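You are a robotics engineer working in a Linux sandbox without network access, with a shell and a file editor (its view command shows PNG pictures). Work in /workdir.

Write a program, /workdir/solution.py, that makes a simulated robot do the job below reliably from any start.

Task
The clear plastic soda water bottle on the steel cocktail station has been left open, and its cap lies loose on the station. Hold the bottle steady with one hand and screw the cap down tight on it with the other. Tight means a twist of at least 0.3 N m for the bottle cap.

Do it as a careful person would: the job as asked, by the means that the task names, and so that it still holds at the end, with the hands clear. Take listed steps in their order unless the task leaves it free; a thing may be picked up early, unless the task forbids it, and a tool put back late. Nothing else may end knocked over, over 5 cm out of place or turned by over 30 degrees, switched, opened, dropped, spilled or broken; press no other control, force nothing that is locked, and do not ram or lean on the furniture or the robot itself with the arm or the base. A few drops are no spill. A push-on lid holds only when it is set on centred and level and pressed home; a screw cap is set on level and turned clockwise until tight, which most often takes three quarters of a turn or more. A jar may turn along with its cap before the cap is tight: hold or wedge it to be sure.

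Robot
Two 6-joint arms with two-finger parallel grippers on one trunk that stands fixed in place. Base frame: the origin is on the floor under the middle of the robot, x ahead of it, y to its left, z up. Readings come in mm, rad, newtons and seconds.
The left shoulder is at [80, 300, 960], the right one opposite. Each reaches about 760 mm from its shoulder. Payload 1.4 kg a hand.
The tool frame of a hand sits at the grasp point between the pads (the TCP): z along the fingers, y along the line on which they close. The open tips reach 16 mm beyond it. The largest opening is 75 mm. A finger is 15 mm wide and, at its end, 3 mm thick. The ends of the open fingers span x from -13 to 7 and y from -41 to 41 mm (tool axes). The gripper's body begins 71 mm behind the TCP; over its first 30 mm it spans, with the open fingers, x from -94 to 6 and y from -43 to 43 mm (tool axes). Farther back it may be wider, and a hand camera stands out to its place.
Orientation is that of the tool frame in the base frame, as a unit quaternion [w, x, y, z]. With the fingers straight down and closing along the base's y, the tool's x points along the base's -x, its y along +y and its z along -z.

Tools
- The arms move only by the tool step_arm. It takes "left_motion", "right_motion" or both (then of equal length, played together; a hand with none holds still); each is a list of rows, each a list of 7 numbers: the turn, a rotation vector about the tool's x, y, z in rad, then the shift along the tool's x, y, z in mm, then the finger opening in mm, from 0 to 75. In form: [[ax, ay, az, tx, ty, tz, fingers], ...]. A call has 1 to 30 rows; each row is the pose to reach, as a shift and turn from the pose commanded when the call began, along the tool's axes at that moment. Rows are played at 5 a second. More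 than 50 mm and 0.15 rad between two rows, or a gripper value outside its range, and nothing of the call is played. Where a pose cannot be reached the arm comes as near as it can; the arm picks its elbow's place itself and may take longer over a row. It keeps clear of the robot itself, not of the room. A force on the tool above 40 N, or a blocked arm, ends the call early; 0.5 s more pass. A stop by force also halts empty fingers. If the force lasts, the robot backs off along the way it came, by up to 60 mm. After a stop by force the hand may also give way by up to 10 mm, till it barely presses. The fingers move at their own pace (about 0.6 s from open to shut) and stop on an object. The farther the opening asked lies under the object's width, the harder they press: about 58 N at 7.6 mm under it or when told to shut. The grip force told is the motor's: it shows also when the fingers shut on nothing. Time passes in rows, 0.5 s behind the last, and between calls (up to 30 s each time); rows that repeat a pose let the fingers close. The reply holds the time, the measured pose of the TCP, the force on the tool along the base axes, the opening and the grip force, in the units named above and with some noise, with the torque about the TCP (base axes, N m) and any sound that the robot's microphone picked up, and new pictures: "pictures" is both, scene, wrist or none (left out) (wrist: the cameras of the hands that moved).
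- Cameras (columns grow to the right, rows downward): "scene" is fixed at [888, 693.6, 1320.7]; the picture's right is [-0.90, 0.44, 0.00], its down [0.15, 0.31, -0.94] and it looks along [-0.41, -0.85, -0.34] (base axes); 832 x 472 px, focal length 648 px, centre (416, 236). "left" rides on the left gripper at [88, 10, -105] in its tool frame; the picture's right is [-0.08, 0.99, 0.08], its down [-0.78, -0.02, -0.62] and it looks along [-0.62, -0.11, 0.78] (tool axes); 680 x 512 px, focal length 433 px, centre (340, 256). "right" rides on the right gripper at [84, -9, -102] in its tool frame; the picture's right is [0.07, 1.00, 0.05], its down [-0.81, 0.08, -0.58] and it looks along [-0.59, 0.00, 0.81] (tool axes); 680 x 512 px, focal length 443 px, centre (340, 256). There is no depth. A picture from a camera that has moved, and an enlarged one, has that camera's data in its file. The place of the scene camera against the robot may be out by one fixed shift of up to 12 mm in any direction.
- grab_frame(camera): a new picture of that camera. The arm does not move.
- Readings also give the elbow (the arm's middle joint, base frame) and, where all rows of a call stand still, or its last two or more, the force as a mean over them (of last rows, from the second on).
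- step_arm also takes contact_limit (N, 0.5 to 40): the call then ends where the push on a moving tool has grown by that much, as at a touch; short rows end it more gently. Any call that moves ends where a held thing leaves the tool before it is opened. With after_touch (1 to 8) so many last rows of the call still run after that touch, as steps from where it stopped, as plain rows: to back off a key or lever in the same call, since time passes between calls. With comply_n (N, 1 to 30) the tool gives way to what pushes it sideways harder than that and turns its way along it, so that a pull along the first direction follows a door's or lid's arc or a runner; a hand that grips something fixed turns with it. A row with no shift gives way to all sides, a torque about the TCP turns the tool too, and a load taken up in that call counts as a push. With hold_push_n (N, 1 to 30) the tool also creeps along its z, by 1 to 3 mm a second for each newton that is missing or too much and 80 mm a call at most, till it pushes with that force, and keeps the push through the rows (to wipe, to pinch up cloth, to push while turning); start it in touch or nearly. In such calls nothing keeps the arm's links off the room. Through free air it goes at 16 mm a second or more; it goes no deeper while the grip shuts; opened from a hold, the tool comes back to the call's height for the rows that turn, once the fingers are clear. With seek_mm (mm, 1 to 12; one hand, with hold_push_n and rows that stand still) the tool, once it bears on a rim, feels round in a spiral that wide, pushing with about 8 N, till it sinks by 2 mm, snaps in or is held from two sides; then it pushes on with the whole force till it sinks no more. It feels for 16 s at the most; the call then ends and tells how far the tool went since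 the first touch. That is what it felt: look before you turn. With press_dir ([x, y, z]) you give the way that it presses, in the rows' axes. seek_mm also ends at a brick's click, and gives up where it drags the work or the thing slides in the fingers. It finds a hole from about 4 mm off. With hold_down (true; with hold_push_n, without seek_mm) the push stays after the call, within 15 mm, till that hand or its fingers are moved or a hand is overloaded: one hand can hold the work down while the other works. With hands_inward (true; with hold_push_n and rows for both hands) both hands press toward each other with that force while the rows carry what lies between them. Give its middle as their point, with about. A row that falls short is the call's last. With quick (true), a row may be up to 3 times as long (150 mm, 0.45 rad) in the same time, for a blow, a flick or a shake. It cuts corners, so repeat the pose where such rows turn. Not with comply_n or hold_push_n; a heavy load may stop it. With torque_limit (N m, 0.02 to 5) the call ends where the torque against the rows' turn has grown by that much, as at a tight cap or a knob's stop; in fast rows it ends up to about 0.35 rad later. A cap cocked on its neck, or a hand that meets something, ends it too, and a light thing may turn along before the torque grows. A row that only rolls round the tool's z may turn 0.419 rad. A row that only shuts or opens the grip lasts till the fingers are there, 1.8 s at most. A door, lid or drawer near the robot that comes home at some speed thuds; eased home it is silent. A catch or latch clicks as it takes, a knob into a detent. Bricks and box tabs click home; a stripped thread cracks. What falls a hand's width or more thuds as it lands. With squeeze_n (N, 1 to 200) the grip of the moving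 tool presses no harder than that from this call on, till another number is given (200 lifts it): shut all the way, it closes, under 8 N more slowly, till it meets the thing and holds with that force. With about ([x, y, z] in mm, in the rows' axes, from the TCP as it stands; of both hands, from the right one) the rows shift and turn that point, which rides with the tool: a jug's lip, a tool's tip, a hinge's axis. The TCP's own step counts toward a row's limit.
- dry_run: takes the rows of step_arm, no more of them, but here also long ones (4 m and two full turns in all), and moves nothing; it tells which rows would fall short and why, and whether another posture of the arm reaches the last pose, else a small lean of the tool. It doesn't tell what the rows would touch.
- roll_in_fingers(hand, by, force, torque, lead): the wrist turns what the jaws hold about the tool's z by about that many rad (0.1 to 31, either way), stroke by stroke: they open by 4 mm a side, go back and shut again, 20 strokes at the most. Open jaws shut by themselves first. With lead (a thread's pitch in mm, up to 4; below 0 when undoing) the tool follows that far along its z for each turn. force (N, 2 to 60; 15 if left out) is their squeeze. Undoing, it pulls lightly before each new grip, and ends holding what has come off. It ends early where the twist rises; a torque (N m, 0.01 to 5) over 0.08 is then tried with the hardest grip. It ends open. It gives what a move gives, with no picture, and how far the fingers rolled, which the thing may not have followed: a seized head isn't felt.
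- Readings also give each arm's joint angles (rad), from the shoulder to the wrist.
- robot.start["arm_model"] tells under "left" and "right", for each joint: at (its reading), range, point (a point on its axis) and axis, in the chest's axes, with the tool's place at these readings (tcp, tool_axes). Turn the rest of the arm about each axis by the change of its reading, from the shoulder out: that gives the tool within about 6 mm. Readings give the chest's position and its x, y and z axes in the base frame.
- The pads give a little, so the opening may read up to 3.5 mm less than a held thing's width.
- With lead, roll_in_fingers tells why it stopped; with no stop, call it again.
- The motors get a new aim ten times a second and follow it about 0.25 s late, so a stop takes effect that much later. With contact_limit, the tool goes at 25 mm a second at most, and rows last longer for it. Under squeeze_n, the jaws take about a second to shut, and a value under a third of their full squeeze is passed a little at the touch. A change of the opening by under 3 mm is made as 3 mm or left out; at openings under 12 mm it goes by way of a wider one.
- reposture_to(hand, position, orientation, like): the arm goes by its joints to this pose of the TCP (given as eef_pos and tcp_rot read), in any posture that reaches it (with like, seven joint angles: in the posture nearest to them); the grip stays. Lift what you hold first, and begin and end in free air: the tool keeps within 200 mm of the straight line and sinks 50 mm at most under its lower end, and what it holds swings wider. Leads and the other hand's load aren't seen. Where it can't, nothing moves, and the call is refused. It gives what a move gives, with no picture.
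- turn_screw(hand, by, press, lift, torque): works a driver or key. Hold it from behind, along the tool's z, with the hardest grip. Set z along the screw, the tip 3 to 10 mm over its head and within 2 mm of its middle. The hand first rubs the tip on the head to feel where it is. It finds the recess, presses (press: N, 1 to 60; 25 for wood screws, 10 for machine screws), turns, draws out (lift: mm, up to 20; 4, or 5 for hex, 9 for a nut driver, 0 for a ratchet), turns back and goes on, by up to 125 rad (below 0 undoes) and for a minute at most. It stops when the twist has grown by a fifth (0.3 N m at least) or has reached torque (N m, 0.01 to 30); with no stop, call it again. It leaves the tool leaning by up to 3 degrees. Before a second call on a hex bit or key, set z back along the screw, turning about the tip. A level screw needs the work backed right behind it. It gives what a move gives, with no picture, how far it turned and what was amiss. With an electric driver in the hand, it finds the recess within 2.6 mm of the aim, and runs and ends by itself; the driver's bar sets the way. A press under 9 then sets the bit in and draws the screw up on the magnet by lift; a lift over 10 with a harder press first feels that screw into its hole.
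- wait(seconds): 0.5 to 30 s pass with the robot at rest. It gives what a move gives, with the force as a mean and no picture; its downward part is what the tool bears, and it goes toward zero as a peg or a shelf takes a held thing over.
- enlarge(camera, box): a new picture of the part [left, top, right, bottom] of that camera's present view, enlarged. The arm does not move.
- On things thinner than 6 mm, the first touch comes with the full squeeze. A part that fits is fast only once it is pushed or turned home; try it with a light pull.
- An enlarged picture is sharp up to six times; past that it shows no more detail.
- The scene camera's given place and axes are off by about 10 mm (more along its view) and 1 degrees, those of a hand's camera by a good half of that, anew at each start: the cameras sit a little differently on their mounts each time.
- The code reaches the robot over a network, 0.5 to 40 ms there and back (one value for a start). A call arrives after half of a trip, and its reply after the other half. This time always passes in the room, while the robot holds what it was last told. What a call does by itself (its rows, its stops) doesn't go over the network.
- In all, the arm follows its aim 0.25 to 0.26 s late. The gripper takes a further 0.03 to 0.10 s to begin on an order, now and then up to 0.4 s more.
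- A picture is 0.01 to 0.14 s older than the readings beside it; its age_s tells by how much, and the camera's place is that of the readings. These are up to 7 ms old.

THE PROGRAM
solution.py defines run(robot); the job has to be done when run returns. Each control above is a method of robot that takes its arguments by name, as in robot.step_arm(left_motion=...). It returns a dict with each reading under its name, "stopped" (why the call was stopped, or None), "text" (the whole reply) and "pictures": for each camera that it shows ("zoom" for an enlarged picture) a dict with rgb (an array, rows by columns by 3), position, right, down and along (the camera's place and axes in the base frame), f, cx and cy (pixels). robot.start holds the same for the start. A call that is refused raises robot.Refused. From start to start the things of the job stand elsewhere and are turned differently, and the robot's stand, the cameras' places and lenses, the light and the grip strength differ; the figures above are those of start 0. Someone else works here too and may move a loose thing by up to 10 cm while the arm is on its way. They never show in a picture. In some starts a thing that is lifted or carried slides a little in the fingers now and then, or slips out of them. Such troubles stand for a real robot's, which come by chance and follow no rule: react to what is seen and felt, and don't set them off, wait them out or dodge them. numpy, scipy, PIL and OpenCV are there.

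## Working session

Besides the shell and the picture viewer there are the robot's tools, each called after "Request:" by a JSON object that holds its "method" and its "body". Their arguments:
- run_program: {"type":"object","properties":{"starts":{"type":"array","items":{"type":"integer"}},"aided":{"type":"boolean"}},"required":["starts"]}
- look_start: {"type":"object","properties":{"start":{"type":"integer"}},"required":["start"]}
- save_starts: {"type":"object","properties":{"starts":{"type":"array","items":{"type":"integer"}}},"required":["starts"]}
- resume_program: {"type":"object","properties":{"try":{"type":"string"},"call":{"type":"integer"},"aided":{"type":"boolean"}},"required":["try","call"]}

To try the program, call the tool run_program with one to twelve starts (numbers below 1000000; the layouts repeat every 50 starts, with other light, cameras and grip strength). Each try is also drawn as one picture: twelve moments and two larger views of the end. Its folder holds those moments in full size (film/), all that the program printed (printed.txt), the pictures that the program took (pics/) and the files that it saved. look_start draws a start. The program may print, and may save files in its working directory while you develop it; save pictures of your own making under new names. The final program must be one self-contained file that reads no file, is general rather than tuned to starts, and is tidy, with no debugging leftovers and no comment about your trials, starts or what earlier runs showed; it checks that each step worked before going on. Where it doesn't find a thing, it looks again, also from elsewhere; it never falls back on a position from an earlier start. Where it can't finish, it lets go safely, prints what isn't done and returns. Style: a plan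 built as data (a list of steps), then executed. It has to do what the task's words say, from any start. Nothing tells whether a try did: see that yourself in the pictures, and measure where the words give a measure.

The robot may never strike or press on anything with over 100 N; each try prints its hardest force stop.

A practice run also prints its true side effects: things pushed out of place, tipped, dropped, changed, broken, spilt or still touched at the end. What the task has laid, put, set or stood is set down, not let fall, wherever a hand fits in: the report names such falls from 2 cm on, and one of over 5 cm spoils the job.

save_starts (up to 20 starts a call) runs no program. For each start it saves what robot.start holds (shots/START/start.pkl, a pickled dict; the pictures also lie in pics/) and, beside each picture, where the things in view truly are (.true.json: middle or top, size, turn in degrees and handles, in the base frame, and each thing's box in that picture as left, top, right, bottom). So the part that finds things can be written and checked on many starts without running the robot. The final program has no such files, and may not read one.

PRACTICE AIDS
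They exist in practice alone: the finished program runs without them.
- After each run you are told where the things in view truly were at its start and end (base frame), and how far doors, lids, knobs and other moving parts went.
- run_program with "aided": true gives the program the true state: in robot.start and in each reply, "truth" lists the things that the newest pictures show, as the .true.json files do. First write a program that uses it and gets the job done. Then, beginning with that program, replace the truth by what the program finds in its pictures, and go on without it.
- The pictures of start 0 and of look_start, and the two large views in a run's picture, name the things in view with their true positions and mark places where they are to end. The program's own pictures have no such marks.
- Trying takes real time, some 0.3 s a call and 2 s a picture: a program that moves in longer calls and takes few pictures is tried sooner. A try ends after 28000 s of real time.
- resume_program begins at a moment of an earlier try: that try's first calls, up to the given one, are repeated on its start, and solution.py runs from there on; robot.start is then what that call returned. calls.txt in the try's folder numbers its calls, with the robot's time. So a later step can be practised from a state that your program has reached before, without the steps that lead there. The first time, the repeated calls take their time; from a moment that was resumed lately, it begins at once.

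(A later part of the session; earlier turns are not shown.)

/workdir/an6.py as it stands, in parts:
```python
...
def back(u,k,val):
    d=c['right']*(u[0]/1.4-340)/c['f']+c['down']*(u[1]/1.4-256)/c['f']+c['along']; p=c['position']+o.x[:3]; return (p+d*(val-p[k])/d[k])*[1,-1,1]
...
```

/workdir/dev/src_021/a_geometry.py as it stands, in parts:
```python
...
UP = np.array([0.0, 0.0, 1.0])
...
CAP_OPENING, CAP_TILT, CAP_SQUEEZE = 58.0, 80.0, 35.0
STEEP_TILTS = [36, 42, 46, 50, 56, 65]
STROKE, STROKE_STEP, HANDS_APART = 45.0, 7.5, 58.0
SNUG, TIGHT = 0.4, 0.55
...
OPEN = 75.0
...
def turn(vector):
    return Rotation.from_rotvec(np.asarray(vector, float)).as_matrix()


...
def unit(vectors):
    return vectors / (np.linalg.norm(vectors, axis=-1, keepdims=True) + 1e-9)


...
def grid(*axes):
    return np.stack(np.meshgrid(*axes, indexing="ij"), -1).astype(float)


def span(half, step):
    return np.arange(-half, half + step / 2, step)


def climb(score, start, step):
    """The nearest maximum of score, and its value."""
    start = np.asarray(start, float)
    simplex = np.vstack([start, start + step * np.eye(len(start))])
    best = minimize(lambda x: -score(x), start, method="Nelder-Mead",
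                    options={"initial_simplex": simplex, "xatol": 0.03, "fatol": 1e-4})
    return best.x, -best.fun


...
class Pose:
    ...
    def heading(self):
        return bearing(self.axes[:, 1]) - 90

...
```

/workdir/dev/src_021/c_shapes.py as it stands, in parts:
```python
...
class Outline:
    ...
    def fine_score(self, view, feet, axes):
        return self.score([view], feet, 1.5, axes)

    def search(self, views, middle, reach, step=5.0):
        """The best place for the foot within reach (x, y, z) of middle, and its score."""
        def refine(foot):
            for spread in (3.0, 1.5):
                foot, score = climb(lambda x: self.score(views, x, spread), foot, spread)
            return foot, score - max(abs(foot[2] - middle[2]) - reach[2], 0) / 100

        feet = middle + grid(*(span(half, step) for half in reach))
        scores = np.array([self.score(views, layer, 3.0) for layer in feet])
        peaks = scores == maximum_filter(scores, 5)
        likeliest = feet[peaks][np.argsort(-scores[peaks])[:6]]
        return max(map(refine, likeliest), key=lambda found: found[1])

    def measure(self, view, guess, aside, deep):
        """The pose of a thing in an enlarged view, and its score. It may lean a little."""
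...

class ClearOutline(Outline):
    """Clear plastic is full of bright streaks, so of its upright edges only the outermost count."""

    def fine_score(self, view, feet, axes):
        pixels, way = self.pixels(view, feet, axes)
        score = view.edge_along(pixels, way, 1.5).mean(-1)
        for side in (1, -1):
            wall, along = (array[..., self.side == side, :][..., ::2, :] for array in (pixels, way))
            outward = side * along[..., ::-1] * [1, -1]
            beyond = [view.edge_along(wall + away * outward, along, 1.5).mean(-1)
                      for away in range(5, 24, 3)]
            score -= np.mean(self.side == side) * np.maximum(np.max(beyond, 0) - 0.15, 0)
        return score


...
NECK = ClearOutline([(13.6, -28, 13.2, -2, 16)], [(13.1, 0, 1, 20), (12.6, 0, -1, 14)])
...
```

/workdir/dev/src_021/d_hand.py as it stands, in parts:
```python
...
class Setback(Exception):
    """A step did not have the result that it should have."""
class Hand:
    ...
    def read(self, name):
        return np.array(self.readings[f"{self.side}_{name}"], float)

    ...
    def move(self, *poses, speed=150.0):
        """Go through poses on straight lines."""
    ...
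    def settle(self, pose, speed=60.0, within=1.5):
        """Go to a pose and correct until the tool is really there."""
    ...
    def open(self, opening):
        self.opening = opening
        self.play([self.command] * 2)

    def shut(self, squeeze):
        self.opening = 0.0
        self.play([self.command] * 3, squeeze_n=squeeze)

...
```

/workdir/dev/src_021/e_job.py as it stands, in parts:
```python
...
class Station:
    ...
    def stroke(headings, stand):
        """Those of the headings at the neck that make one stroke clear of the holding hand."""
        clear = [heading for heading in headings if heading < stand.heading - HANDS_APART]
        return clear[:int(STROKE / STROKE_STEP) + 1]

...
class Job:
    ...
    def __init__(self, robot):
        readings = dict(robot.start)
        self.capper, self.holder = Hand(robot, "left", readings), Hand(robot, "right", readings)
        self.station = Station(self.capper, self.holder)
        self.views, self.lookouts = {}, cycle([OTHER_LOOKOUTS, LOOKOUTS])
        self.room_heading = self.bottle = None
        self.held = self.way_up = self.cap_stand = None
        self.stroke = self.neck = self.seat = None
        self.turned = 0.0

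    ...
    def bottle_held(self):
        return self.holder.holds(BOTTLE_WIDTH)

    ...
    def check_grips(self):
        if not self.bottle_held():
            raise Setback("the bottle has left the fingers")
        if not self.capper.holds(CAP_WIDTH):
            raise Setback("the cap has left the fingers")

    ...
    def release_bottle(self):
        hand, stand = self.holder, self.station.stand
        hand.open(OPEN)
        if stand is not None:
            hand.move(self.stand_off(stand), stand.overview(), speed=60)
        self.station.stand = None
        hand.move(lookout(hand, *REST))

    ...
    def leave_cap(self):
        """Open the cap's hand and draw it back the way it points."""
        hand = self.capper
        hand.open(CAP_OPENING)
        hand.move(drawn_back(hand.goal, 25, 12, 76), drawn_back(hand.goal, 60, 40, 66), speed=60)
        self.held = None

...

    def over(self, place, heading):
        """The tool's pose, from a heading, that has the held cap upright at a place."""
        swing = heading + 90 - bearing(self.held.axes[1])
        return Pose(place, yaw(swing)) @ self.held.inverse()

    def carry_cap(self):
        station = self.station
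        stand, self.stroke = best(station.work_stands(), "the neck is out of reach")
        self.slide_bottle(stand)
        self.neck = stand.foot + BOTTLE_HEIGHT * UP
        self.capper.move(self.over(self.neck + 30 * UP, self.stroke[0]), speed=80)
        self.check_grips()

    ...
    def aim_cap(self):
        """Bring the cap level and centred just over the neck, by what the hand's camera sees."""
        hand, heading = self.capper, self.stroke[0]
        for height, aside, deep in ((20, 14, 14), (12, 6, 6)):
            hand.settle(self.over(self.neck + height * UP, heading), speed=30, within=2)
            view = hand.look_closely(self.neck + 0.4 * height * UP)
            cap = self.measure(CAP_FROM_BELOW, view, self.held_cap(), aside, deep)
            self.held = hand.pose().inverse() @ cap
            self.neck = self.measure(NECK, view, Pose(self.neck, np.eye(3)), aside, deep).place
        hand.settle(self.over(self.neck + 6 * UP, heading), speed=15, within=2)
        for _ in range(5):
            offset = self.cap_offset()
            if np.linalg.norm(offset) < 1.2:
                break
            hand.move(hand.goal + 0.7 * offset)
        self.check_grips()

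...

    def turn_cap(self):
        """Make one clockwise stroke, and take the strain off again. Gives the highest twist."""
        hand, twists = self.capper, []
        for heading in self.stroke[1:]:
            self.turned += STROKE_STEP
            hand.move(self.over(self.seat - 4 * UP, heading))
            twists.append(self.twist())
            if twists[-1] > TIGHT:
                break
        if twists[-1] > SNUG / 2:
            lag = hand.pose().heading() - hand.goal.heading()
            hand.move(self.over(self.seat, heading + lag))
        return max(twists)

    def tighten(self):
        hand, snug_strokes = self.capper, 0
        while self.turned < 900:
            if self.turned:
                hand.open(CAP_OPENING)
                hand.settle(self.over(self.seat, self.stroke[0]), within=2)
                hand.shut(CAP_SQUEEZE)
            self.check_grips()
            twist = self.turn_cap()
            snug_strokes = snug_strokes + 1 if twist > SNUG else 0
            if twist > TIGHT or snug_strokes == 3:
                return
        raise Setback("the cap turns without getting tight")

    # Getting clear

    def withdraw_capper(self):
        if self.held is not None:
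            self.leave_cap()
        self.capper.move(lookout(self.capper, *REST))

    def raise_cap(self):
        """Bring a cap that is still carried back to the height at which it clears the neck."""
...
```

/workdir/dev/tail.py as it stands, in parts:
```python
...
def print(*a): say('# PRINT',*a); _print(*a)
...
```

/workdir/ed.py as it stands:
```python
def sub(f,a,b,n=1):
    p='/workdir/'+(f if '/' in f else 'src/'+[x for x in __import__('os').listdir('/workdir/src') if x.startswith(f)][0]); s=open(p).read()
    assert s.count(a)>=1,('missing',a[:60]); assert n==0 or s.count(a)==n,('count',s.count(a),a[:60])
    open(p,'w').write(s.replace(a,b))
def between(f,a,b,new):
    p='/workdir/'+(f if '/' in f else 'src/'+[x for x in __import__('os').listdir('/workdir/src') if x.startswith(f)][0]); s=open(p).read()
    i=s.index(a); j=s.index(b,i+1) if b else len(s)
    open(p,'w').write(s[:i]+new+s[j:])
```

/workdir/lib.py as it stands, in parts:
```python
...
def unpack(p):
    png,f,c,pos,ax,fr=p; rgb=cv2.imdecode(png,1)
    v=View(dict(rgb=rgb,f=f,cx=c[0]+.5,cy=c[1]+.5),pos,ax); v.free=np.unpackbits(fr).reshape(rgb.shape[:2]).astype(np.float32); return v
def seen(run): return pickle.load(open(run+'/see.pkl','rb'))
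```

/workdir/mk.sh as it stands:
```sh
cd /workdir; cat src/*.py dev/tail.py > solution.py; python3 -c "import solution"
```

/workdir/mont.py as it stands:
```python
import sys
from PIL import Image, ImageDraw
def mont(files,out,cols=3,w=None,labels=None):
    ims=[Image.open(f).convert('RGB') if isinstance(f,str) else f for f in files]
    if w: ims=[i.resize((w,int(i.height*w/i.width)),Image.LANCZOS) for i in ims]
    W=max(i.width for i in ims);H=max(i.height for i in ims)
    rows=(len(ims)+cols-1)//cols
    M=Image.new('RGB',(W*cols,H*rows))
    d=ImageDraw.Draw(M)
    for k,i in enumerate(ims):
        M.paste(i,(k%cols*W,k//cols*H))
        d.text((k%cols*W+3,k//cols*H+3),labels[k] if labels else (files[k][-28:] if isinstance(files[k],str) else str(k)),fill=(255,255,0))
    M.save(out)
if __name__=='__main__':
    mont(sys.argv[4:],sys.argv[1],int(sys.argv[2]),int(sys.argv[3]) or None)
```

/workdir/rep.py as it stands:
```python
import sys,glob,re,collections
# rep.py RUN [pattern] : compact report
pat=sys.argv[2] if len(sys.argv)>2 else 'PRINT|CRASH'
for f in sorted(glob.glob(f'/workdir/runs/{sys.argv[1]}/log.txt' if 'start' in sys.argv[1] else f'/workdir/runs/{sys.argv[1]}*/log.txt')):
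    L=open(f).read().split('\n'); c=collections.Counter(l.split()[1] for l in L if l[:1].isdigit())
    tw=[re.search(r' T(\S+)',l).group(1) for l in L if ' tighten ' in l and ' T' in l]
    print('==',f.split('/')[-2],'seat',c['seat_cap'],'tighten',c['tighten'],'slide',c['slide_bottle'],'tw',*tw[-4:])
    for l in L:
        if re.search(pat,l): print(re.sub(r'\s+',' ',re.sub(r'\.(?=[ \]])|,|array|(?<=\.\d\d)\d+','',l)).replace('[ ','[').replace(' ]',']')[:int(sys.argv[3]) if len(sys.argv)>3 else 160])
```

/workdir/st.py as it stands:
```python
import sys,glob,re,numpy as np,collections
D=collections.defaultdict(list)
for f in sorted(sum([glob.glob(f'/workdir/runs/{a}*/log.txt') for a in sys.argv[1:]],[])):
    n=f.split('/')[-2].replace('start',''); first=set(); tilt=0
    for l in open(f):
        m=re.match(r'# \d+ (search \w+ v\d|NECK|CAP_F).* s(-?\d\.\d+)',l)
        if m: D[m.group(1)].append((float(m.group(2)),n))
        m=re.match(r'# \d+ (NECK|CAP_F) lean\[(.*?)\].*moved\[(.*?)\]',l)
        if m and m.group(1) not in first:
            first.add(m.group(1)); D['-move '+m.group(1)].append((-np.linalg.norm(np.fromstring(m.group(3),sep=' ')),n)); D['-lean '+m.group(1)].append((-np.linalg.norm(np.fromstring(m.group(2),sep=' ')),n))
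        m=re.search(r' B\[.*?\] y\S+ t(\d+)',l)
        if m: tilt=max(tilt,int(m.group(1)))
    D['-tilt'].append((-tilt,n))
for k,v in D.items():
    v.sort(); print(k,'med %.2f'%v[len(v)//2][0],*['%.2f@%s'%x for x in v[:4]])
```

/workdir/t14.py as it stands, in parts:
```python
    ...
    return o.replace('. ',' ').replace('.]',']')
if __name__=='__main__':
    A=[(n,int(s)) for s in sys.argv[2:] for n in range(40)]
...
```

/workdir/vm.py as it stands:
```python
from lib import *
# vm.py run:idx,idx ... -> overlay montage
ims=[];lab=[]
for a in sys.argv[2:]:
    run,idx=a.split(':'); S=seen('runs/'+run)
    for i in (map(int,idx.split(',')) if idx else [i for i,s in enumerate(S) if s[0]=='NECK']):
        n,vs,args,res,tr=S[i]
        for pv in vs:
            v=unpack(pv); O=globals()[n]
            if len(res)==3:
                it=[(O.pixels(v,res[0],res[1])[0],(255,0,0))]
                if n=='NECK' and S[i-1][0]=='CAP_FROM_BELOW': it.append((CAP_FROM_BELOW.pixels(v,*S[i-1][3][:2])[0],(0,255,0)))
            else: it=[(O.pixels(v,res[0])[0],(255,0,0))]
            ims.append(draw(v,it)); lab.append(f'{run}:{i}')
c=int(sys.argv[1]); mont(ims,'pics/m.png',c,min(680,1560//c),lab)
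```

```bash
cd /workdir && cat > t15.py <<'E'
from lib import *
from multiprocessing import Pool
def f(run):
    S=seen(run); o=run[5:].replace('start','')
    b=[s[3][1] for s in S if s[0]=='BOTTLE' and len(s[1])==1]; o+=' B%.2f/%.2f'%tuple(b[:2])
    for i,(n,vs,args,res,tr) in enumerate(S):
        if n=='NECK':
            v=unpack(vs[0]); t=time.time(); p,s=NECK.measure(v,Pose(args[0],args[1]),22,20)
            true=np.subtract(tr['B']['centre'],tr['C']['centre'])+[0,0,128.5]
            c=S[i-1]
            return o+f" moved{res[0]-args[0]} s{res[2]:.2f} err{res[0]-tr['cap']-true} wide{p.place-res[0]} s{s:.2f} caplean{np.degrees(np.linalg.norm(c[3][1][:2,2])):.0f}/{tr['C']['tilt']} {time.time()-t:.0f}s"
if __name__=='__main__':
    import re
    for o in Pool(2).imap(f,sorted(glob.glob('runs/016_*')+glob.glob('runs/021_*'))): o and print(re.sub(' +',' ',o))
E
OMP_NUM_THREADS=1 python3 t15.py; cat > solution.py <<'E'
def run(robot):
    def p(t,r):
        T=r['truth']; T=T['things'] if isinstance(T,dict) else T
        print(t,r['clock'],r['right_opening'],r['right_grip_force'],[(x['centre'],x['tilt']) for x in T if x['centre'][2]>1000 and x['centre'][1]>-230 and 'cap' in x['name']])
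    for sq in (10,4,2): p(sq,robot.step_arm(right_motion=[[0]*7]*4,squeeze_n=sq))
    p('open',robot.step_arm(right_motion=[[0]*6+[75]]*2))
    for i in range(3): p('wait',robot.step_arm(right_motion=[[0]*6+[75]]))
    raise SystemExit(1)
E
```

```text
016_1 B0.54/0.37 moved[-7.9 9.1 3.3] s0.58 err[-4. 3. -2.4] wide[ 0. 0. -0.] s0.58 caplean2/1 2s
016_11 B0.60/0.51 moved[6.2 9.6 2.9] s0.63 err[ 1.2 -1.3 0.6] wide[ 0. -0. 0.] s0.63 caplean1/1 2s
016_2 B0.60/0.39 moved[-1.1 4.7 3.5] s0.62 err[ 1.5 0.4 -0.1] wide[ 0.3 -0.1 -0.1] s0.59 caplean0/0 2s
016_29 B0.51/0.37 moved[3. 4.4 5.8] s0.61 err[-0.4 0.6 -0.3] wide[ 0. -0. 0.] s0.61 caplean1/0 2s
016_3 B0.66/0.61 moved[5.3 5.9 2.7] s0.60 err[1. 1.7 0.4] wide[-0.4 0.2 -0.1] s0.60 caplean0/0 2s
016_34 B0.59/0.48 moved[-1.7 -0.3 -3.8] s0.64 err[-0.9 0.7 -0.6] wide[-0.1 0.1 -0. ] s0.64 caplean1/1 2s
016_37 B0.58/0.50 moved[-1.3 1.2 0.3] s0.62 err[0.7 0.5 1.5] wide[ 0. -0. 0.] s0.62 caplean1/1 2s
016_4 B0.52/0.54 moved[0.1 4.9 2. ] s0.53 err[1.5 1.2 0.8] wide[ 0.1 -0. 0. ] s0.53 caplean0/1 2s
016_6 B0.58/0.52 moved[ 7.2 10.3 4.4] s0.61 err[3.7 0.6 0.9] wide[ 0. -0. 0.] s0.61 caplean1/1 2s
016_8 B0.63/0.41 moved[-7.6 5.6 5.1] s0.62 err[ 1.2 -0.5 -0.2] wide[-0.4 0.1 0.1] s0.63 caplean0/1 2s
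016_9 B0.67/0.57 moved[ 3. 5. -2.3] s0.59 err[ 0.8 -1.3 0.8] wide[-0. 0. 0.] s0.59 caplean1/0 2s
021_114 B0.57/0.59 moved[-13.8 -1.3 3.2] s0.55 err[0. 0.8 0. ] wide[-0. 0. -0.] s0.55 caplean0/0 2s
021_117 B0.65/0.55 moved[-0.5 8.7 2.7] s0.53 err[0.7 0.3 0.2] wide[-0. 0. -0.] s0.53 caplean1/0 2s
021_118 B0.60/0.42 moved[-0.8 6.5 5.5] s0.52 err[ 2.2 -0.6 -0.1] wide[ -6.5 -26.6 -11.1] s0.23 caplean1/0 2s
021_121 B0.66/0.37 moved[-7.7 4.7 5.4] s0.39 err[ 1.8 -0.6 1.4] wide[-7.3 2.5 6.7] s0.44 caplean1/0 2s
021_123 B0.54/0.44 moved[10.6 -2. 0.1] s0.68 err[-4.1 1.1 -0.8] wide[-0. -0. -0.] s0.68 caplean2/1 2s
021_128 B0.55/0.47 moved[-3.5 2.2 2.9] s0.58 err[-2.5 1.4 -1.1] wide[ 1.3 -0.8 0.2] s0.55 caplean1/1 2s
021_131 B0.71/0.59 moved[3.2 3.3 2.4] s0.57 err[0.7 0.3 0.4] wide[-0. -0. 0.] s0.57 caplean1/1 2s
021_132 B0.61/0.52 moved[ 5. 13.2 1.5] s0.54 err[ 1.3 -0.3 0.9] wide[ 0. 0. -0.] s0.54 caplean4/4 2s
021_136 B0.64/0.53 moved[0.1 4.5 1. ] s0.60 err[0.3 0. 0.4] wide[ 0. -0. 0.] s0.60 caplean0/0 2s
021_138 B0.68/0.52 moved[-0.7 8.8 4.6] s0.60 err[-0.4 -0.6 0.7] wide[ 0. -0. 0.] s0.60 caplean0/0 2s
021_139 B0.63/0.47 moved[-2. 4. 4.8] s0.74 err[0.7 0.3 1.5] wide[-0. -0. -0.] s0.74 caplean0/0 2s
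021_80 B0.58/0.64 moved[6.4 6.9 6.4] s0.55 err[-2.4 2.8 -1.1] wide[-0. 0. -0.] s0.55 caplean6/6 2s
```

Request:
{"method": "resume_program", "body": {"try": "021_start80", "call": 139, "aided": true}}

```text
start 80: the program crashed; ended at 230 s after 7 calls; force stops 0; side effects: the hand isn't clear of soda station; picture: runs/022_start80/film.png
truly, at the start (base frame, mm): soda water bottle middle [635.0, -188.0, 893.0], turned -83.0 degrees; still water bottle middle [586.0, -269.0, 867.0], turned -149.0 degrees; bottle cap middle [586.0, -269.0, 952.0], turned -149.0 degrees; lime juice bottle middle [558.0, -527.0, 863.0], turned -64.0 degrees; bottle cap middle [558.0, -527.0, 942.0], turned -64.0 degrees; sugar syrup bottle middle [551.0, -617.0, 896.0], turned -101.0 degrees; bottle cap middle [634.0, 48.0, 786.0], turned 103.0 degrees
truly, at the end (base frame, mm): soda water bottle middle [634.0, -186.0, 894.0], turned -98.0 degrees; still water bottle middle [586.0, -269.0, 867.0], turned -149.0 degrees; bottle cap middle [586.0, -269.0, 952.0], turned -149.0 degrees; bottle cap middle [637.0, -188.0, 1004.0], turned 103.0 degrees; lime juice bottle middle [558.0, -527.0, 863.0], turned -64.0 degrees; bottle cap middle [558.0, -527.0, 942.0], turned -64.0 degrees; sugar syrup bottle middle [551.0, -617.0, 896.0], turned -101.0 degrees
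10 224.0 50.8 14.2 [([638.0, -186.0, 1004.0], 2)]
4 225.3 51.1 8.1 [([638.0, -186.0, 1004.0], 2)]
2 226.6 51.1 6.1 [([638.0, -186.0, 1004.0], 2)]
open 227.8 75.0 0.1 [([631.0, -187.0, 1003.0], 1)]
wait 228.5 75.0 0.0 [([634.0, -186.0, 1004.0], 1)]
wait 229.2 75.0 0.2 [([638.0, -186.0, 1004.0], 2)]
wait 229.9 75.0 0.1 [([638.0, -186.0, 1004.0], 2)]
```

```bash
cd /workdir && python3 rep.py 021_start121 'NECK|CAP_F' 120;  python3 rep.py 021_start118 'NECK|CAP_F' 120 | head -20; python3 vm.py 3 021_start121:11,13,14 021_start118:9,11,12
```

```text
== 021_start121 seat 2 tighten 77 slide 0 tw -0.11/0.1 0.5/-0.52 0.64/-0.62 0.03/-0.16
# 10 CAP_F lean[-0.8 0.3] s0.65 moved[-1.2 1.2 1.8]
# 11 NECK lean[0.1 0.8] s0.39 moved[-7.7 4.7 5.4] rel[-6.2 3.4 -15.1] true[-8 4 -16.5] t0/0
# 12 CAP_F lean[-0 0.2] s0.59 moved[-0.6 0 -0.1]
# 13 NECK lean[-0.7 1.2] s0.39 moved[-1.5 -0.6 0.1] rel[-1.7 -0.4 -11.3] true[-4 0 -12.5] t0/1
# 14 NECK lean[0.2 0.9] s0.31 moved[0.6 1.6 0.1] rel[0.7 1.2 -5.8] true[-1 1 -6.5] t0/1
# 15 NECK lean[0.3 0.7] s0.35 moved[0.9 1.4 -0.8] rel[0.2 1 -6.9] true[-1 2 -7.5] t0/1
== 021_start118 seat 3 tighten 77 slide 17 tw 0.02/0.03 0.46/-0.42 0.61/-0.5 0.1/-0.2
# 10 CAP_F lean[0.3 0.9] s0.59 moved[-2.1 0.4 -0.1]
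# 11 NECK lean[-0.9 0.6] s0.52 moved[-0.8 6.5 5.5] rel[1.2 5.4 -12.6] true[-1 6 -12.5] t1/0
# 12 CAP_F lean[-0.6 -0.7] s0.59 moved[-0.3 0.3 0]
# 13 NECK lean[-1.1 0.5] s0.51 moved[-0.4 -0 -0.2] rel[-1 -1.3 -11.2] true[-3 0 -11.5] t1/1
# 14 NECK lean[0.3 -0.1] s0.62 moved[-1.3 -3.3 -0.4] rel[-0.8 -2.5 -5.4] true[-3 -1 -6.5] t1/1
# 15 NECK lean[0.8 -0.2] s0.58 moved[0.3 -0.3 -1] rel[-0.9 -1.1 -6.6] true[-4 0 -7.5] t1/1
# 16 NECK lean[0.8 0.1] s0.56 moved[0.3 -0.1 -0.7] rel[-0.6 -0.1 -6.7] true[-4 1 -7.5] t1/0
# 17 NECK lean[-0.2 0.7] s0.52 moved[-0 -0.3 -0.2] rel[-2.8 2.1 0.7] true[-6 3 -0.5] t1/2
```

View /workdir/pics/m.png

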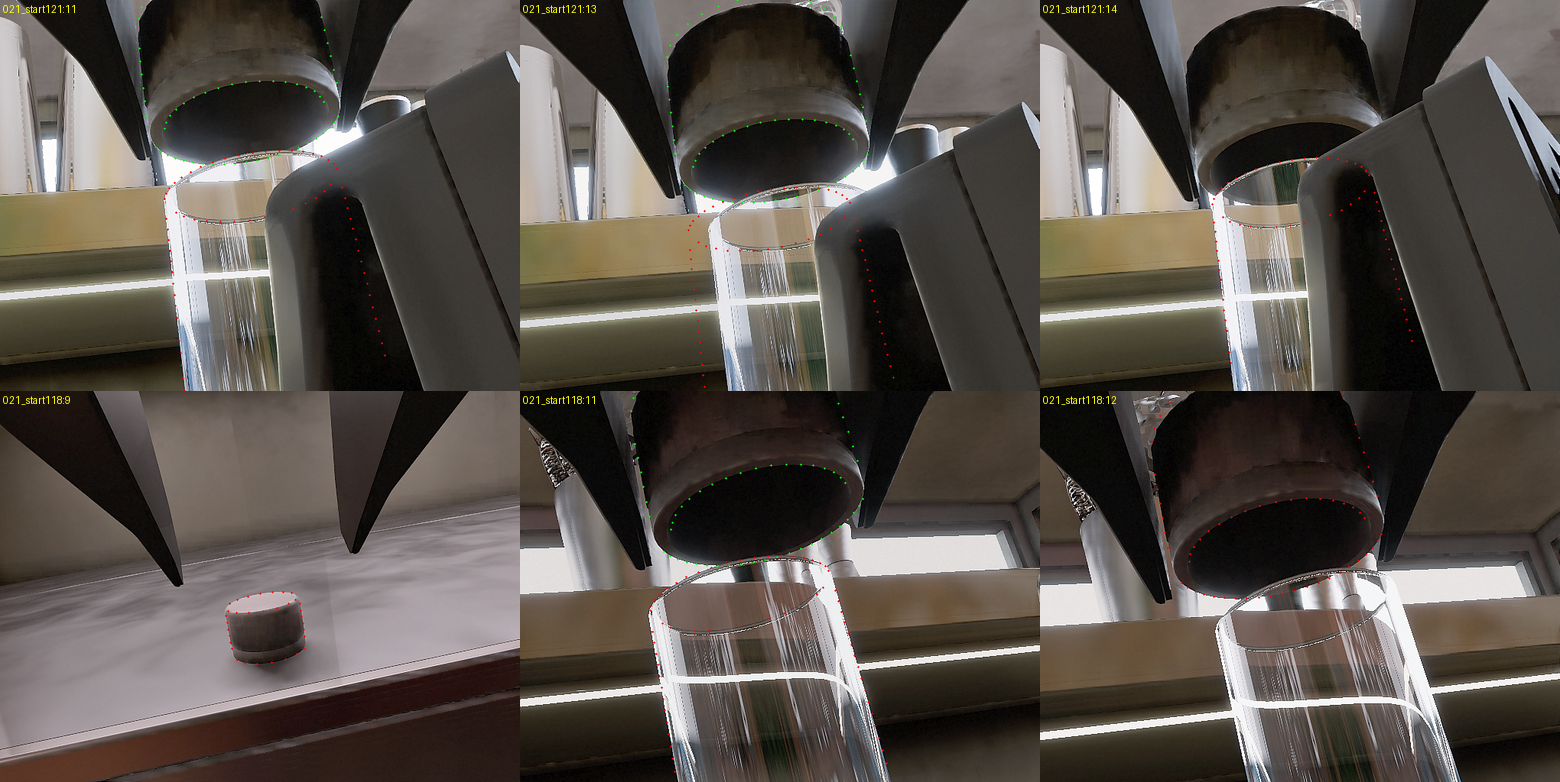

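```bash
cd /workdir && cat > /tmp/p.py <<'E'
from ed import *
sub('a','def climb(','''def peaks(score, points, count):
    """The highest local maxima of score on a grid of points."""
    scores = np.array([score(layer) for layer in points])
    tops = scores == maximum_filter(scores, 5)
    return points[tops][np.argsort(-scores[tops])[:count]]


def climb(''')
between('c','        scores = np.array([self.score(views, layer, 3.0)','class ClearOutline','''        likeliest = peaks(lambda layer: self.score(views, layer, 3.0), feet, 6)
        return max(map(refine, likeliest), key=lambda found: found[1])

    def measure(self, view, guess, aside, deep):
        """The pose of a thing in an enlarged view, and its score. It may lean a little."""
        def sight(place):
            return np.vstack([view.axes.T[:2], unit(place - view.position)])

        def leaning(lean):
            return turn(np.radians([*lean, 0])) @ guess.axes

        def polish(rough, roll):
            def pose(x):
                return foot + x[:3] * [1, 1, 5 if deep else 0] @ axes, leaning(lean + 3 * x[3:])

            axes = sight(rough)
            lean, middle = roll * unit(axes[2, :2]), (guess.place - rough) @ axes[2]
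            feet = rough + grid(span(2.4, 0.2), span(1.4, 0.2), middle + span(deep, 1)) @ axes
            foot, = peaks(lambda layer: self.fine_score(view, layer, leaning(lean)), feet, 1)
            x, score = climb(lambda x: self.fine_score(view, *pose(x)), np.zeros(5), 0.2)
            return Pose(*pose(x)), score

        around = grid(span(aside, 0.7), span(aside, 0.7), span(deep, 4)) @ sight(guess.place)
        likeliest = peaks(lambda layer: self.score([view], layer, 6.0, guess.axes),
                          guess.place + around, 4)
        return max((polish(rough, roll) for rough in likeliest for roll in (0, -1.5, 1.5)),
                   key=lambda found: found[1])


''')
sub('a','HANDS_APART = 45.0, 7.5, 58.0','HANDS_APART, CLEAR_VIEW = 45.0, 7.5, 61.0, 76.0')
sub('e','''        self.capper.move(self.over(self.neck + 30 * UP, self.stroke[0]), speed=80)
''','''        self.heading = np.clip(stand.heading - CLEAR_VIEW, self.stroke[-1], self.stroke[0])
        self.capper.move(self.over(self.neck + 35 * UP), speed=80)
''')
sub('e','''    def over(self, place, heading):
        """The tool's pose, from a heading, that has the held cap upright at a place."""
        swing = heading + 90''','''    def over(self, place):
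        """The tool's pose, at the present heading, that has the held cap upright at a place."""
        swing = self.heading + 90''')
sub('e','''        hand, heading = self.capper, self.stroke[0]
        for height, aside, deep in ((20, 14, 14), (12, 6, 6)):
            hand.settle(self.over(self.neck + height * UP, heading),''','''        hand = self.capper
        for height, aside, deep in ((24, 20, 20), (12, 7, 6)):
            hand.settle(self.over(self.neck + height * UP),''')
sub('e','self.over(self.neck + 6 * UP, heading)','self.over(self.neck + 6 * UP)')
sub('e','self.stroke = self.neck =','self.stroke = self.heading = self.neck =')
between('e','    def turn_cap(self):','    # Getting clear','''    def turn_cap(self):
        """Make one clockwise stroke, and take the strain off again. Gives the highest twist."""
        hand, twist = self.capper, 0.0
        while self.heading > self.stroke[-1] + 1 and twist < TIGHT:
            step = min(STROKE_STEP / (1 if twist < SNUG else 2.5), self.heading - self.stroke[-1])
            self.heading, self.turned = self.heading - step, self.turned + step
            hand.move(self.over(self.seat - 4 * UP))
            twist = max(twist, self.twist())
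        if twist > SNUG / 2:
            self.heading += hand.pose().heading() - hand.goal.heading()
            hand.move(self.over(self.seat))
        return twist

    def grip_anew(self):
        hand, self.heading = self.capper, self.stroke[0]
        hand.open(CAP_OPENING)
        hand.settle(self.over(self.seat), within=2)
        hand.shut(CAP_SQUEEZE)

    def tighten(self):
        snug_strokes = 0
        while self.turned < 900:
            if self.turned or self.heading < self.stroke[-2]:
                self.grip_anew()
            self.check_grips()
            twist = self.turn_cap()
            snug_strokes = snug_strokes + 1 if twist > SNUG else 0
            if twist >= TIGHT or snug_strokes == 3:
                return
        raise Setback("the cap turns without getting tight")

''')
sub('e','''        hand, stand = self.holder, self.station.stand
        hand.open(OPEN)
''','''        """Open little by little, so that the bottle settles without rocking, and draw back."""
        hand, stand = self.holder, self.station.stand
        if self.bottle_held():
            for opening in hand.read("opening") + 3.2 * np.arange(1, 5):
                hand.open(opening)
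        hand.open(OPEN)
''')
E
PYTHONPATH=/workdir python3 /tmp/p.py; sh mk.sh; sed -i 's/,22,20)/,20,20)/' t15.py; OMP_NUM_THREADS=1 python3 t15.py | sed 's/ B.*] s/ s/;s/caplean.*\/. / /' >/dev/null; OMP_NUM_THREADS=1 python3 t15.py | sed -E 's/ B.*moved\[[^]]*\]//;s/err\[[^]]*\]//;s/caplean\S+//' | paste - - 
```

```text
016_1 s0.58  wide[ 0. -0. 0.] s0.58  5s	016_11 s0.63  wide[ 0. -0. 0.] s0.63  6s
016_2 s0.62  wide[-0. 0. 0.] s0.62  5s	016_29 s0.61  wide[ 0. -0. 0.] s0.61  6s
016_3 s0.60  wide[ 0.4 -0.2 0.1] s0.60  5s	016_34 s0.64  wide[-0.1 0.1 -0. ] s0.64  5s
016_37 s0.62  wide[ 0.5 -0.2 0.2] s0.61  6s	016_4 s0.53  wide[ 0. -0. 0.] s0.53  6s
016_6 s0.61  wide[ 0. -0. 0.] s0.61  5s	016_8 s0.62  wide[-0.4 0.1 0.1] s0.63  6s
016_9 s0.59  wide[ 0. -0. 0.] s0.59  5s	021_114 s0.55  wide[-0. 0. -0.] s0.55  5s
021_117 s0.53  wide[-0. 0. -0.] s0.53  5s	021_118 s0.52  wide[-0. -0. 0.] s0.52  5s
021_121 s0.39  wide[ 4.4 -1.2 2. ] s0.43  6s	021_123 s0.68  wide[-0.1 0. -0. ] s0.68  5s
021_128 s0.58  wide[ 2.1 -1.6 0.5] s0.56  6s	021_131 s0.57  wide[-0. -0. 0.] s0.57  5s
021_132 s0.54  wide[ 0. -0. -0.] s0.54  5s	021_136 s0.60  wide[ 0. -0. 0.] s0.60  5s
021_138 s0.60  wide[ 0. -0. 0.] s0.60  5s	021_139 s0.74  wide[-0. -0. -0.] s0.74  6s
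021_80 s0.55  wide[-0. -0. -0.] s0.55  6s	
```

```bash
cd /workdir && python3 -c "
from ed import *
sub('c','guess.place + around, 4)','guess.place + around, 1 + aside // 6)')" && sh mk.sh
```

```text
(no output)
```

Request:
{"method": "run_program", "body": {"starts": [205,207,210,212,213,215,219,220,222,224,225,226], "aided": false}}

```text
start 205: the program ran to its end; ended at 231 s after 144 calls; force stops 0; side effects: none; picture: runs/023_start205/film.png
truly, at the start (base frame, mm): soda water bottle middle [575.0, -107.0, 898.0], turned 96.0 degrees; still water bottle middle [572.0, -265.0, 873.0], turned -109.0 degrees; bottle cap middle [572.0, -265.0, 957.0], turned -109.0 degrees; lime juice bottle middle [577.0, -493.0, 868.0], turned -92.0 degrees; bottle cap middle [579.0, 57.0, 792.0], turned 140.0 degrees; bar spoon middle [737.0, -496.0, 956.0], turned 130.0 degrees
truly, at the end (base frame, mm): soda water bottle middle [572.0, -103.0, 898.0], turned 93.0 degrees; bottle cap middle [572.0, -265.0, 957.0], turned -109.0 degrees; bottle cap middle [572.0, -103.0, 1009.0], turned -178.0 degrees; still water bottle middle [572.0, -265.0, 873.0], turned -109.0 degrees
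The cap is screwed on tight.

start 207: the program ran to its end; ended at 232 s after 151 calls; force stops 0; side effects: none; picture: runs/023_start207/film.png
truly, at the start (base frame, mm): soda water bottle middle [648.0, -62.0, 903.0], turned -120.0 degrees; still water bottle middle [678.0, -237.0, 877.0], turned -108.0 degrees; bottle cap middle [678.0, -237.0, 962.0], turned -108.0 degrees; bottle cap middle [654.0, 104.0, 796.0], turned 118.0 degrees
truly, at the end (base frame, mm): soda water bottle middle [641.0, -60.0, 903.0], turned -120.0 degrees; bottle cap middle [678.0, -237.0, 962.0], turned -108.0 degrees; bottle cap middle [641.0, -60.0, 1013.0], turned -174.0 degrees; still water bottle middle [678.0, -237.0, 877.0], turned -108.0 degrees; bottle cap middle [689.0, -467.0, 952.0], turned -100.0 degrees
The cap is screwed on tight.

start 210: the program ran to its end; ended at 248 s after 160 calls; force stops 0; side effects: none; picture: runs/023_start210/film.png
truly, at the start (base frame, mm): soda water bottle middle [635.0, -60.0, 894.0], turned -31.0 degrees; still water bottle middle [678.0, -210.0, 868.0], turned -46.0 degrees; bottle cap middle [678.0, -210.0, 953.0], turned -46.0 degrees; lime juice bottle middle [690.0, -460.0, 863.0], turned -59.0 degrees; bottle cap middle [672.0, 124.0, 787.0], turned 71.0 degrees; bottle cap middle [690.0, -460.0, 943.0], turned -59.0 degrees; sugar syrup bottle middle [684.0, -550.0, 897.0], turned -123.0 degrees; bottle cap middle [684.0, -550.0, 1010.0], turned -123.0 degrees; whisky bottle middle [755.0, -545.0, 906.0], turned 83.0 degrees
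truly, at the end (base frame, mm): soda water bottle middle [628.0, -61.0, 894.0], turned -43.0 degrees; bottle cap middle [678.0, -210.0, 953.0], turned -46.0 degrees; bottle cap middle [628.0, -61.0, 1004.0], turned 106.0 degrees; still water bottle middle [678.0, -210.0, 868.0], turned -46.0 degrees; bottle cap middle [690.0, -460.0, 943.0], turned -59.0 degrees
The cap is screwed on tight.

start 212: the program ran to its end; ended at 251 s after 169 calls; force stops 0; side effects: none; picture: runs/023_start212/film.png
truly, at the start (base frame, mm): soda water bottle middle [627.0, -139.0, 898.0], turned -14.0 degrees; still water bottle middle [583.0, -305.0, 873.0], turned -88.0 degrees; bottle cap middle [583.0, -305.0, 957.0], turned -88.0 degrees; lime juice bottle middle [573.0, -539.0, 868.0], turned -111.0 degrees; bottle cap middle [573.0, -539.0, 947.0], turned -111.0 degrees; bottle cap middle [639.0, 29.0, 792.0], turned 65.0 degrees; sugar syrup bottle middle [575.0, -646.0, 901.0], turned -108.0 degrees; whisky bottle middle [646.0, -640.0, 911.0], turned 129.0 degrees
truly, at the end (base frame, mm): soda water bottle middle [624.0, -137.0, 898.0], turned -15.0 degrees; bottle cap middle [583.0, -305.0, 957.0], turned -88.0 degrees; still water bottle middle [583.0, -305.0, 873.0], turned -88.0 degrees; bottle cap middle [624.0, -137.0, 1009.0], turned 118.0 degrees; bottle cap middle [573.0, -539.0, 947.0], turned -111.0 degrees; lime juice bottle middle [573.0, -539.0, 868.0], turned -111.0 degrees
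The cap is screwed on tight.

start 213: the program ran to its end; ended at 297 s after 217 calls; force stops 0; side effects: none; picture: runs/023_start213/film.png
truly, at the start (base frame, mm): soda water bottle middle [626.0, -51.0, 893.0], turned -89.0 degrees; still water bottle middle [579.0, -275.0, 867.0], turned -116.0 degrees; bottle cap middle [579.0, -275.0, 952.0], turned -116.0 degrees; lime juice bottle middle [562.0, -502.0, 862.0], turned -122.0 degrees; bottle cap middle [562.0, -502.0, 942.0], turned -122.0 degrees; sugar syrup bottle middle [563.0, -612.0, 896.0], turned -113.0 degrees; bottle cap middle [643.0, 57.0, 786.0], turned 137.0 degrees; whisky bottle middle [640.0, -608.0, 905.0], turned 84.0 degrees; bar spoon middle [771.0, -463.0, 951.0], turned 166.0 degrees; rinse tin middle [768.0, -496.0, 863.0], turned 76.0 degrees
truly, at the end (base frame, mm): soda water bottle middle [627.0, -52.0, 893.0], turned -89.0 degrees; bottle cap middle [579.0, -275.0, 952.0], turned -116.0 degrees; still water bottle middle [579.0, -275.0, 867.0], turned -116.0 degrees; bottle cap middle [562.0, -502.0, 942.0], turned -122.0 degrees; bottle cap middle [627.0, -52.0, 1003.0], turned -154.0 degrees; lime juice bottle middle [562.0, -502.0, 862.0], turned -122.0 degrees
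Could not set the cap on the neck: the cap stays on the rim of the neck.
The cap is screwed on tight.

start 215: the program ran to its end; ended at 226 s after 146 calls; force stops 0; side effects: none; picture: runs/023_start215/film.png
truly, at the start (base frame, mm): soda water bottle middle [621.0, -108.0, 898.0], turned -2.0 degrees; still water bottle middle [547.0, -348.0, 872.0], turned -144.0 degrees; bottle cap middle [547.0, -348.0, 957.0], turned -144.0 degrees; lime juice bottle middle [523.0, -574.0, 867.0], turned -150.0 degrees; bottle cap middle [523.0, -574.0, 947.0], turned -150.0 degrees; sugar syrup bottle middle [504.0, -658.0, 901.0], turned -113.0 degrees; bottle cap middle [607.0, -4.0, 791.0], turned 66.0 degrees; bar spoon middle [659.0, -579.0, 956.0], turned -164.0 degrees; bottle cap middle [504.0, -658.0, 1014.0], turned -113.0 degrees; rinse tin middle [673.0, -609.0, 868.0], turned 105.0 degrees; whisky bottle middle [574.0, -677.0, 910.0], turned 78.0 degrees; speed pourer middle [574.0, -677.0, 1067.0], turned 78.0 degrees
truly, at the end (base frame, mm): soda water bottle middle [617.0, -102.0, 898.0], turned -2.0 degrees; bottle cap middle [547.0, -348.0, 957.0], turned -144.0 degrees; still water bottle middle [547.0, -348.0, 872.0], turned -144.0 degrees; bottle cap middle [617.0, -102.0, 1008.0], turned 129.0 degrees; bottle cap middle [523.0, -574.0, 947.0], turned -150.0 degrees; lime juice bottle middle [523.0, -574.0, 867.0], turned -150.0 degrees; bottle cap middle [504.0, -658.0, 1014.0], turned -113.0 degrees
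The cap is screwed on tight.

start 219: the program ran to its end; ended at 226 s after 145 calls; force stops 0; side effects: none; picture: runs/023_start219/film.png
truly, at the start (base frame, mm): soda water bottle middle [654.0, 15.0, 895.0], turned 93.0 degrees; lime juice bottle middle [658.0, -407.0, 865.0], turned -151.0 degrees; still water bottle middle [653.0, -173.0, 869.0], turned -70.0 degrees; bottle cap middle [642.0, 169.0, 788.0], turned 63.0 degrees; whisky bottle middle [743.0, -492.0, 907.0], turned 160.0 degrees; rinse tin middle [802.0, -311.0, 865.0], turned 43.0 degrees; bar spoon middle [823.0, -285.0, 953.0], turned 134.0 degrees; speed pourer middle [743.0, -492.0, 1065.0], turned 160.0 degrees
truly, at the end (base frame, mm): soda water bottle middle [649.0, 17.0, 895.0], turned 96.0 degrees; bottle cap middle [653.0, -173.0, 954.0], turned -70.0 degrees; bottle cap middle [658.0, -407.0, 944.0], turned -151.0 degrees; still water bottle middle [653.0, -173.0, 869.0], turned -70.0 degrees; lime juice bottle middle [658.0, -407.0, 865.0], turned -151.0 degrees; bottle cap middle [649.0, 17.0, 1005.0], turned 105.0 degrees; bottle cap middle [670.0, -501.0, 1011.0], turned -82.0 degrees; sugar syrup bottle middle [670.0, -501.0, 898.0], turned -82.0 degrees
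The cap is screwed on tight.

start 220: the program ran to its end; ended at 251 s after 169 calls; force stops 0; side effects: none; picture: runs/023_start220/film.png
truly, at the start (base frame, mm): soda water bottle middle [608.0, -66.0, 898.0], turned -53.0 degrees; still water bottle middle [601.0, -261.0, 872.0], turned -152.0 degrees; bottle cap middle [601.0, -261.0, 957.0], turned -152.0 degrees; lime juice bottle middle [585.0, -497.0, 867.0], turned -65.0 degrees; bottle cap middle [585.0, -497.0, 947.0], turned -65.0 degrees; bottle cap middle [623.0, 67.0, 791.0], turned 100.0 degrees; sugar syrup bottle middle [585.0, -605.0, 900.0], turned -48.0 degrees; bottle cap middle [585.0, -605.0, 1014.0], turned -48.0 degrees; whisky bottle middle [658.0, -594.0, 910.0], turned 72.0 degrees; bar spoon middle [761.0, -468.0, 956.0], turned -153.0 degrees; speed pourer middle [658.0, -594.0, 1067.0], turned 72.0 degrees; rinse tin middle [780.0, -495.0, 868.0], turned 116.0 degrees
truly, at the end (base frame, mm): soda water bottle middle [608.0, -62.0, 898.0], turned -51.0 degrees; bottle cap middle [601.0, -261.0, 957.0], turned -152.0 degrees; still water bottle middle [601.0, -261.0, 872.0], turned -152.0 degrees; bottle cap middle [608.0, -62.0, 1008.0], turned 155.0 degrees; bottle cap middle [585.0, -497.0, 947.0], turned -65.0 degrees; lime juice bottle middle [585.0, -497.0, 867.0], turned -65.0 degrees; bottle cap middle [585.0, -605.0, 1014.0], turned -48.0 degrees
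The cap is screwed on tight.

start 222: the program ran to its end; ended at 243 s after 153 calls; force stops 0; side effects: none; picture: runs/023_start222/film.png
truly, at the start (base frame, mm): soda water bottle middle [614.0, -75.0, 900.0], turned -17.0 degrees; still water bottle middle [627.0, -243.0, 874.0], turned -66.0 degrees; bottle cap middle [627.0, -243.0, 959.0], turned -66.0 degrees; lime juice bottle middle [629.0, -468.0, 870.0], turned -86.0 degrees; bottle cap middle [629.0, -468.0, 949.0], turned -86.0 degrees; sugar syrup bottle middle [613.0, -582.0, 903.0], turned -79.0 degrees; bottle cap middle [684.0, 79.0, 793.0], turned 120.0 degrees; bottle cap middle [613.0, -582.0, 1016.0], turned -79.0 degrees; whisky bottle middle [688.0, -588.0, 912.0], turned 128.0 degrees; bar spoon middle [780.0, -496.0, 958.0], turned -165.0 degrees; speed pourer middle [688.0, -588.0, 1070.0], turned 128.0 degrees
truly, at the end (base frame, mm): soda water bottle middle [613.0, -76.0, 900.0], turned -17.0 degrees; bottle cap middle [627.0, -243.0, 959.0], turned -66.0 degrees; bottle cap middle [613.0, -76.0, 1010.0], turned -175.0 degrees; still water bottle middle [627.0, -243.0, 874.0], turned -66.0 degrees; bottle cap middle [629.0, -468.0, 949.0], turned -86.0 degrees; lime juice bottle middle [629.0, -468.0, 870.0], turned -86.0 degrees; bottle cap middle [613.0, -582.0, 1016.0], turned -79.0 degrees
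The cap is screwed on tight.

start 224: the program ran to its end; ended at 227 s after 145 calls; force stops 0; side effects: none; picture: runs/023_start224/film.png
truly, at the start (base frame, mm): soda water bottle middle [555.0, -84.0, 903.0], turned -151.0 degrees; still water bottle middle [596.0, -265.0, 877.0], turned -67.0 degrees; bottle cap middle [596.0, -265.0, 962.0], turned -67.0 degrees; lime juice bottle middle [629.0, -485.0, 872.0], turned -112.0 degrees; bottle cap middle [579.0, 74.0, 796.0], turned 77.0 degrees; whisky bottle middle [699.0, -579.0, 915.0], turned 148.0 degrees
truly, at the end (base frame, mm): soda water bottle middle [557.0, -85.0, 903.0], turned -150.0 degrees; bottle cap middle [596.0, -265.0, 962.0], turned -67.0 degrees; bottle cap middle [557.0, -85.0, 1013.0], turned 104.0 degrees; still water bottle middle [596.0, -265.0, 877.0], turned -67.0 degrees; bottle cap middle [629.0, -485.0, 952.0], turned -112.0 degrees; lime juice bottle middle [629.0, -485.0, 872.0], turned -112.0 degrees
The cap is screwed on tight.

start 225: the program ran to its end; ended at 231 s after 143 calls; force stops 0; side effects: none; picture: runs/023_start225/film.png
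truly, at the start (base frame, mm): soda water bottle middle [625.0, 15.0, 891.0], turned 48.0 degrees; still water bottle middle [644.0, -198.0, 865.0], turned -125.0 degrees; lime juice bottle middle [625.0, -452.0, 860.0], turned -145.0 degrees; bottle cap middle [644.0, -198.0, 950.0], turned -125.0 degrees; bottle cap middle [625.0, -452.0, 940.0], turned -145.0 degrees; bottle cap middle [652.0, 122.0, 784.0], turned 70.0 degrees; sugar syrup bottle middle [630.0, -559.0, 894.0], turned -99.0 degrees; whisky bottle middle [711.0, -548.0, 903.0], turned 69.0 degrees; bar spoon middle [801.0, -429.0, 949.0], turned -127.0 degrees
truly, at the end (base frame, mm): soda water bottle middle [619.0, 19.0, 891.0], turned 52.0 degrees; bottle cap middle [644.0, -198.0, 950.0], turned -125.0 degrees; bottle cap middle [625.0, -452.0, 940.0], turned -145.0 degrees; still water bottle middle [644.0, -198.0, 865.0], turned -125.0 degrees; bottle cap middle [619.0, 19.0, 1001.0], turned 129.0 degrees; lime juice bottle middle [625.0, -452.0, 860.0], turned -145.0 degrees
The cap is screwed on tight.

start 226: the program ran to its end; ended at 247 s after 156 calls; force stops 0; side effects: none; picture: runs/023_start226/film.png
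truly, at the start (base frame, mm): soda water bottle middle [545.0, -43.0, 891.0], turned -3.0 degrees; still water bottle middle [559.0, -275.0, 865.0], turned -123.0 degrees; bottle cap middle [559.0, -275.0, 950.0], turned -123.0 degrees; bottle cap middle [584.0, 31.0, 784.0], turned 33.0 degrees
truly, at the end (base frame, mm): soda water bottle middle [542.0, -41.0, 891.0], turned 1.0 degrees; bottle cap middle [559.0, -275.0, 950.0], turned -123.0 degrees; still water bottle middle [559.0, -275.0, 865.0], turned -123.0 degrees; bottle cap middle [542.0, -41.0, 1001.0], turned 107.0 degrees; bar spoon middle [668.0, -488.0, 949.0], turned -173.0 degrees
The cap is screwed on tight.
```

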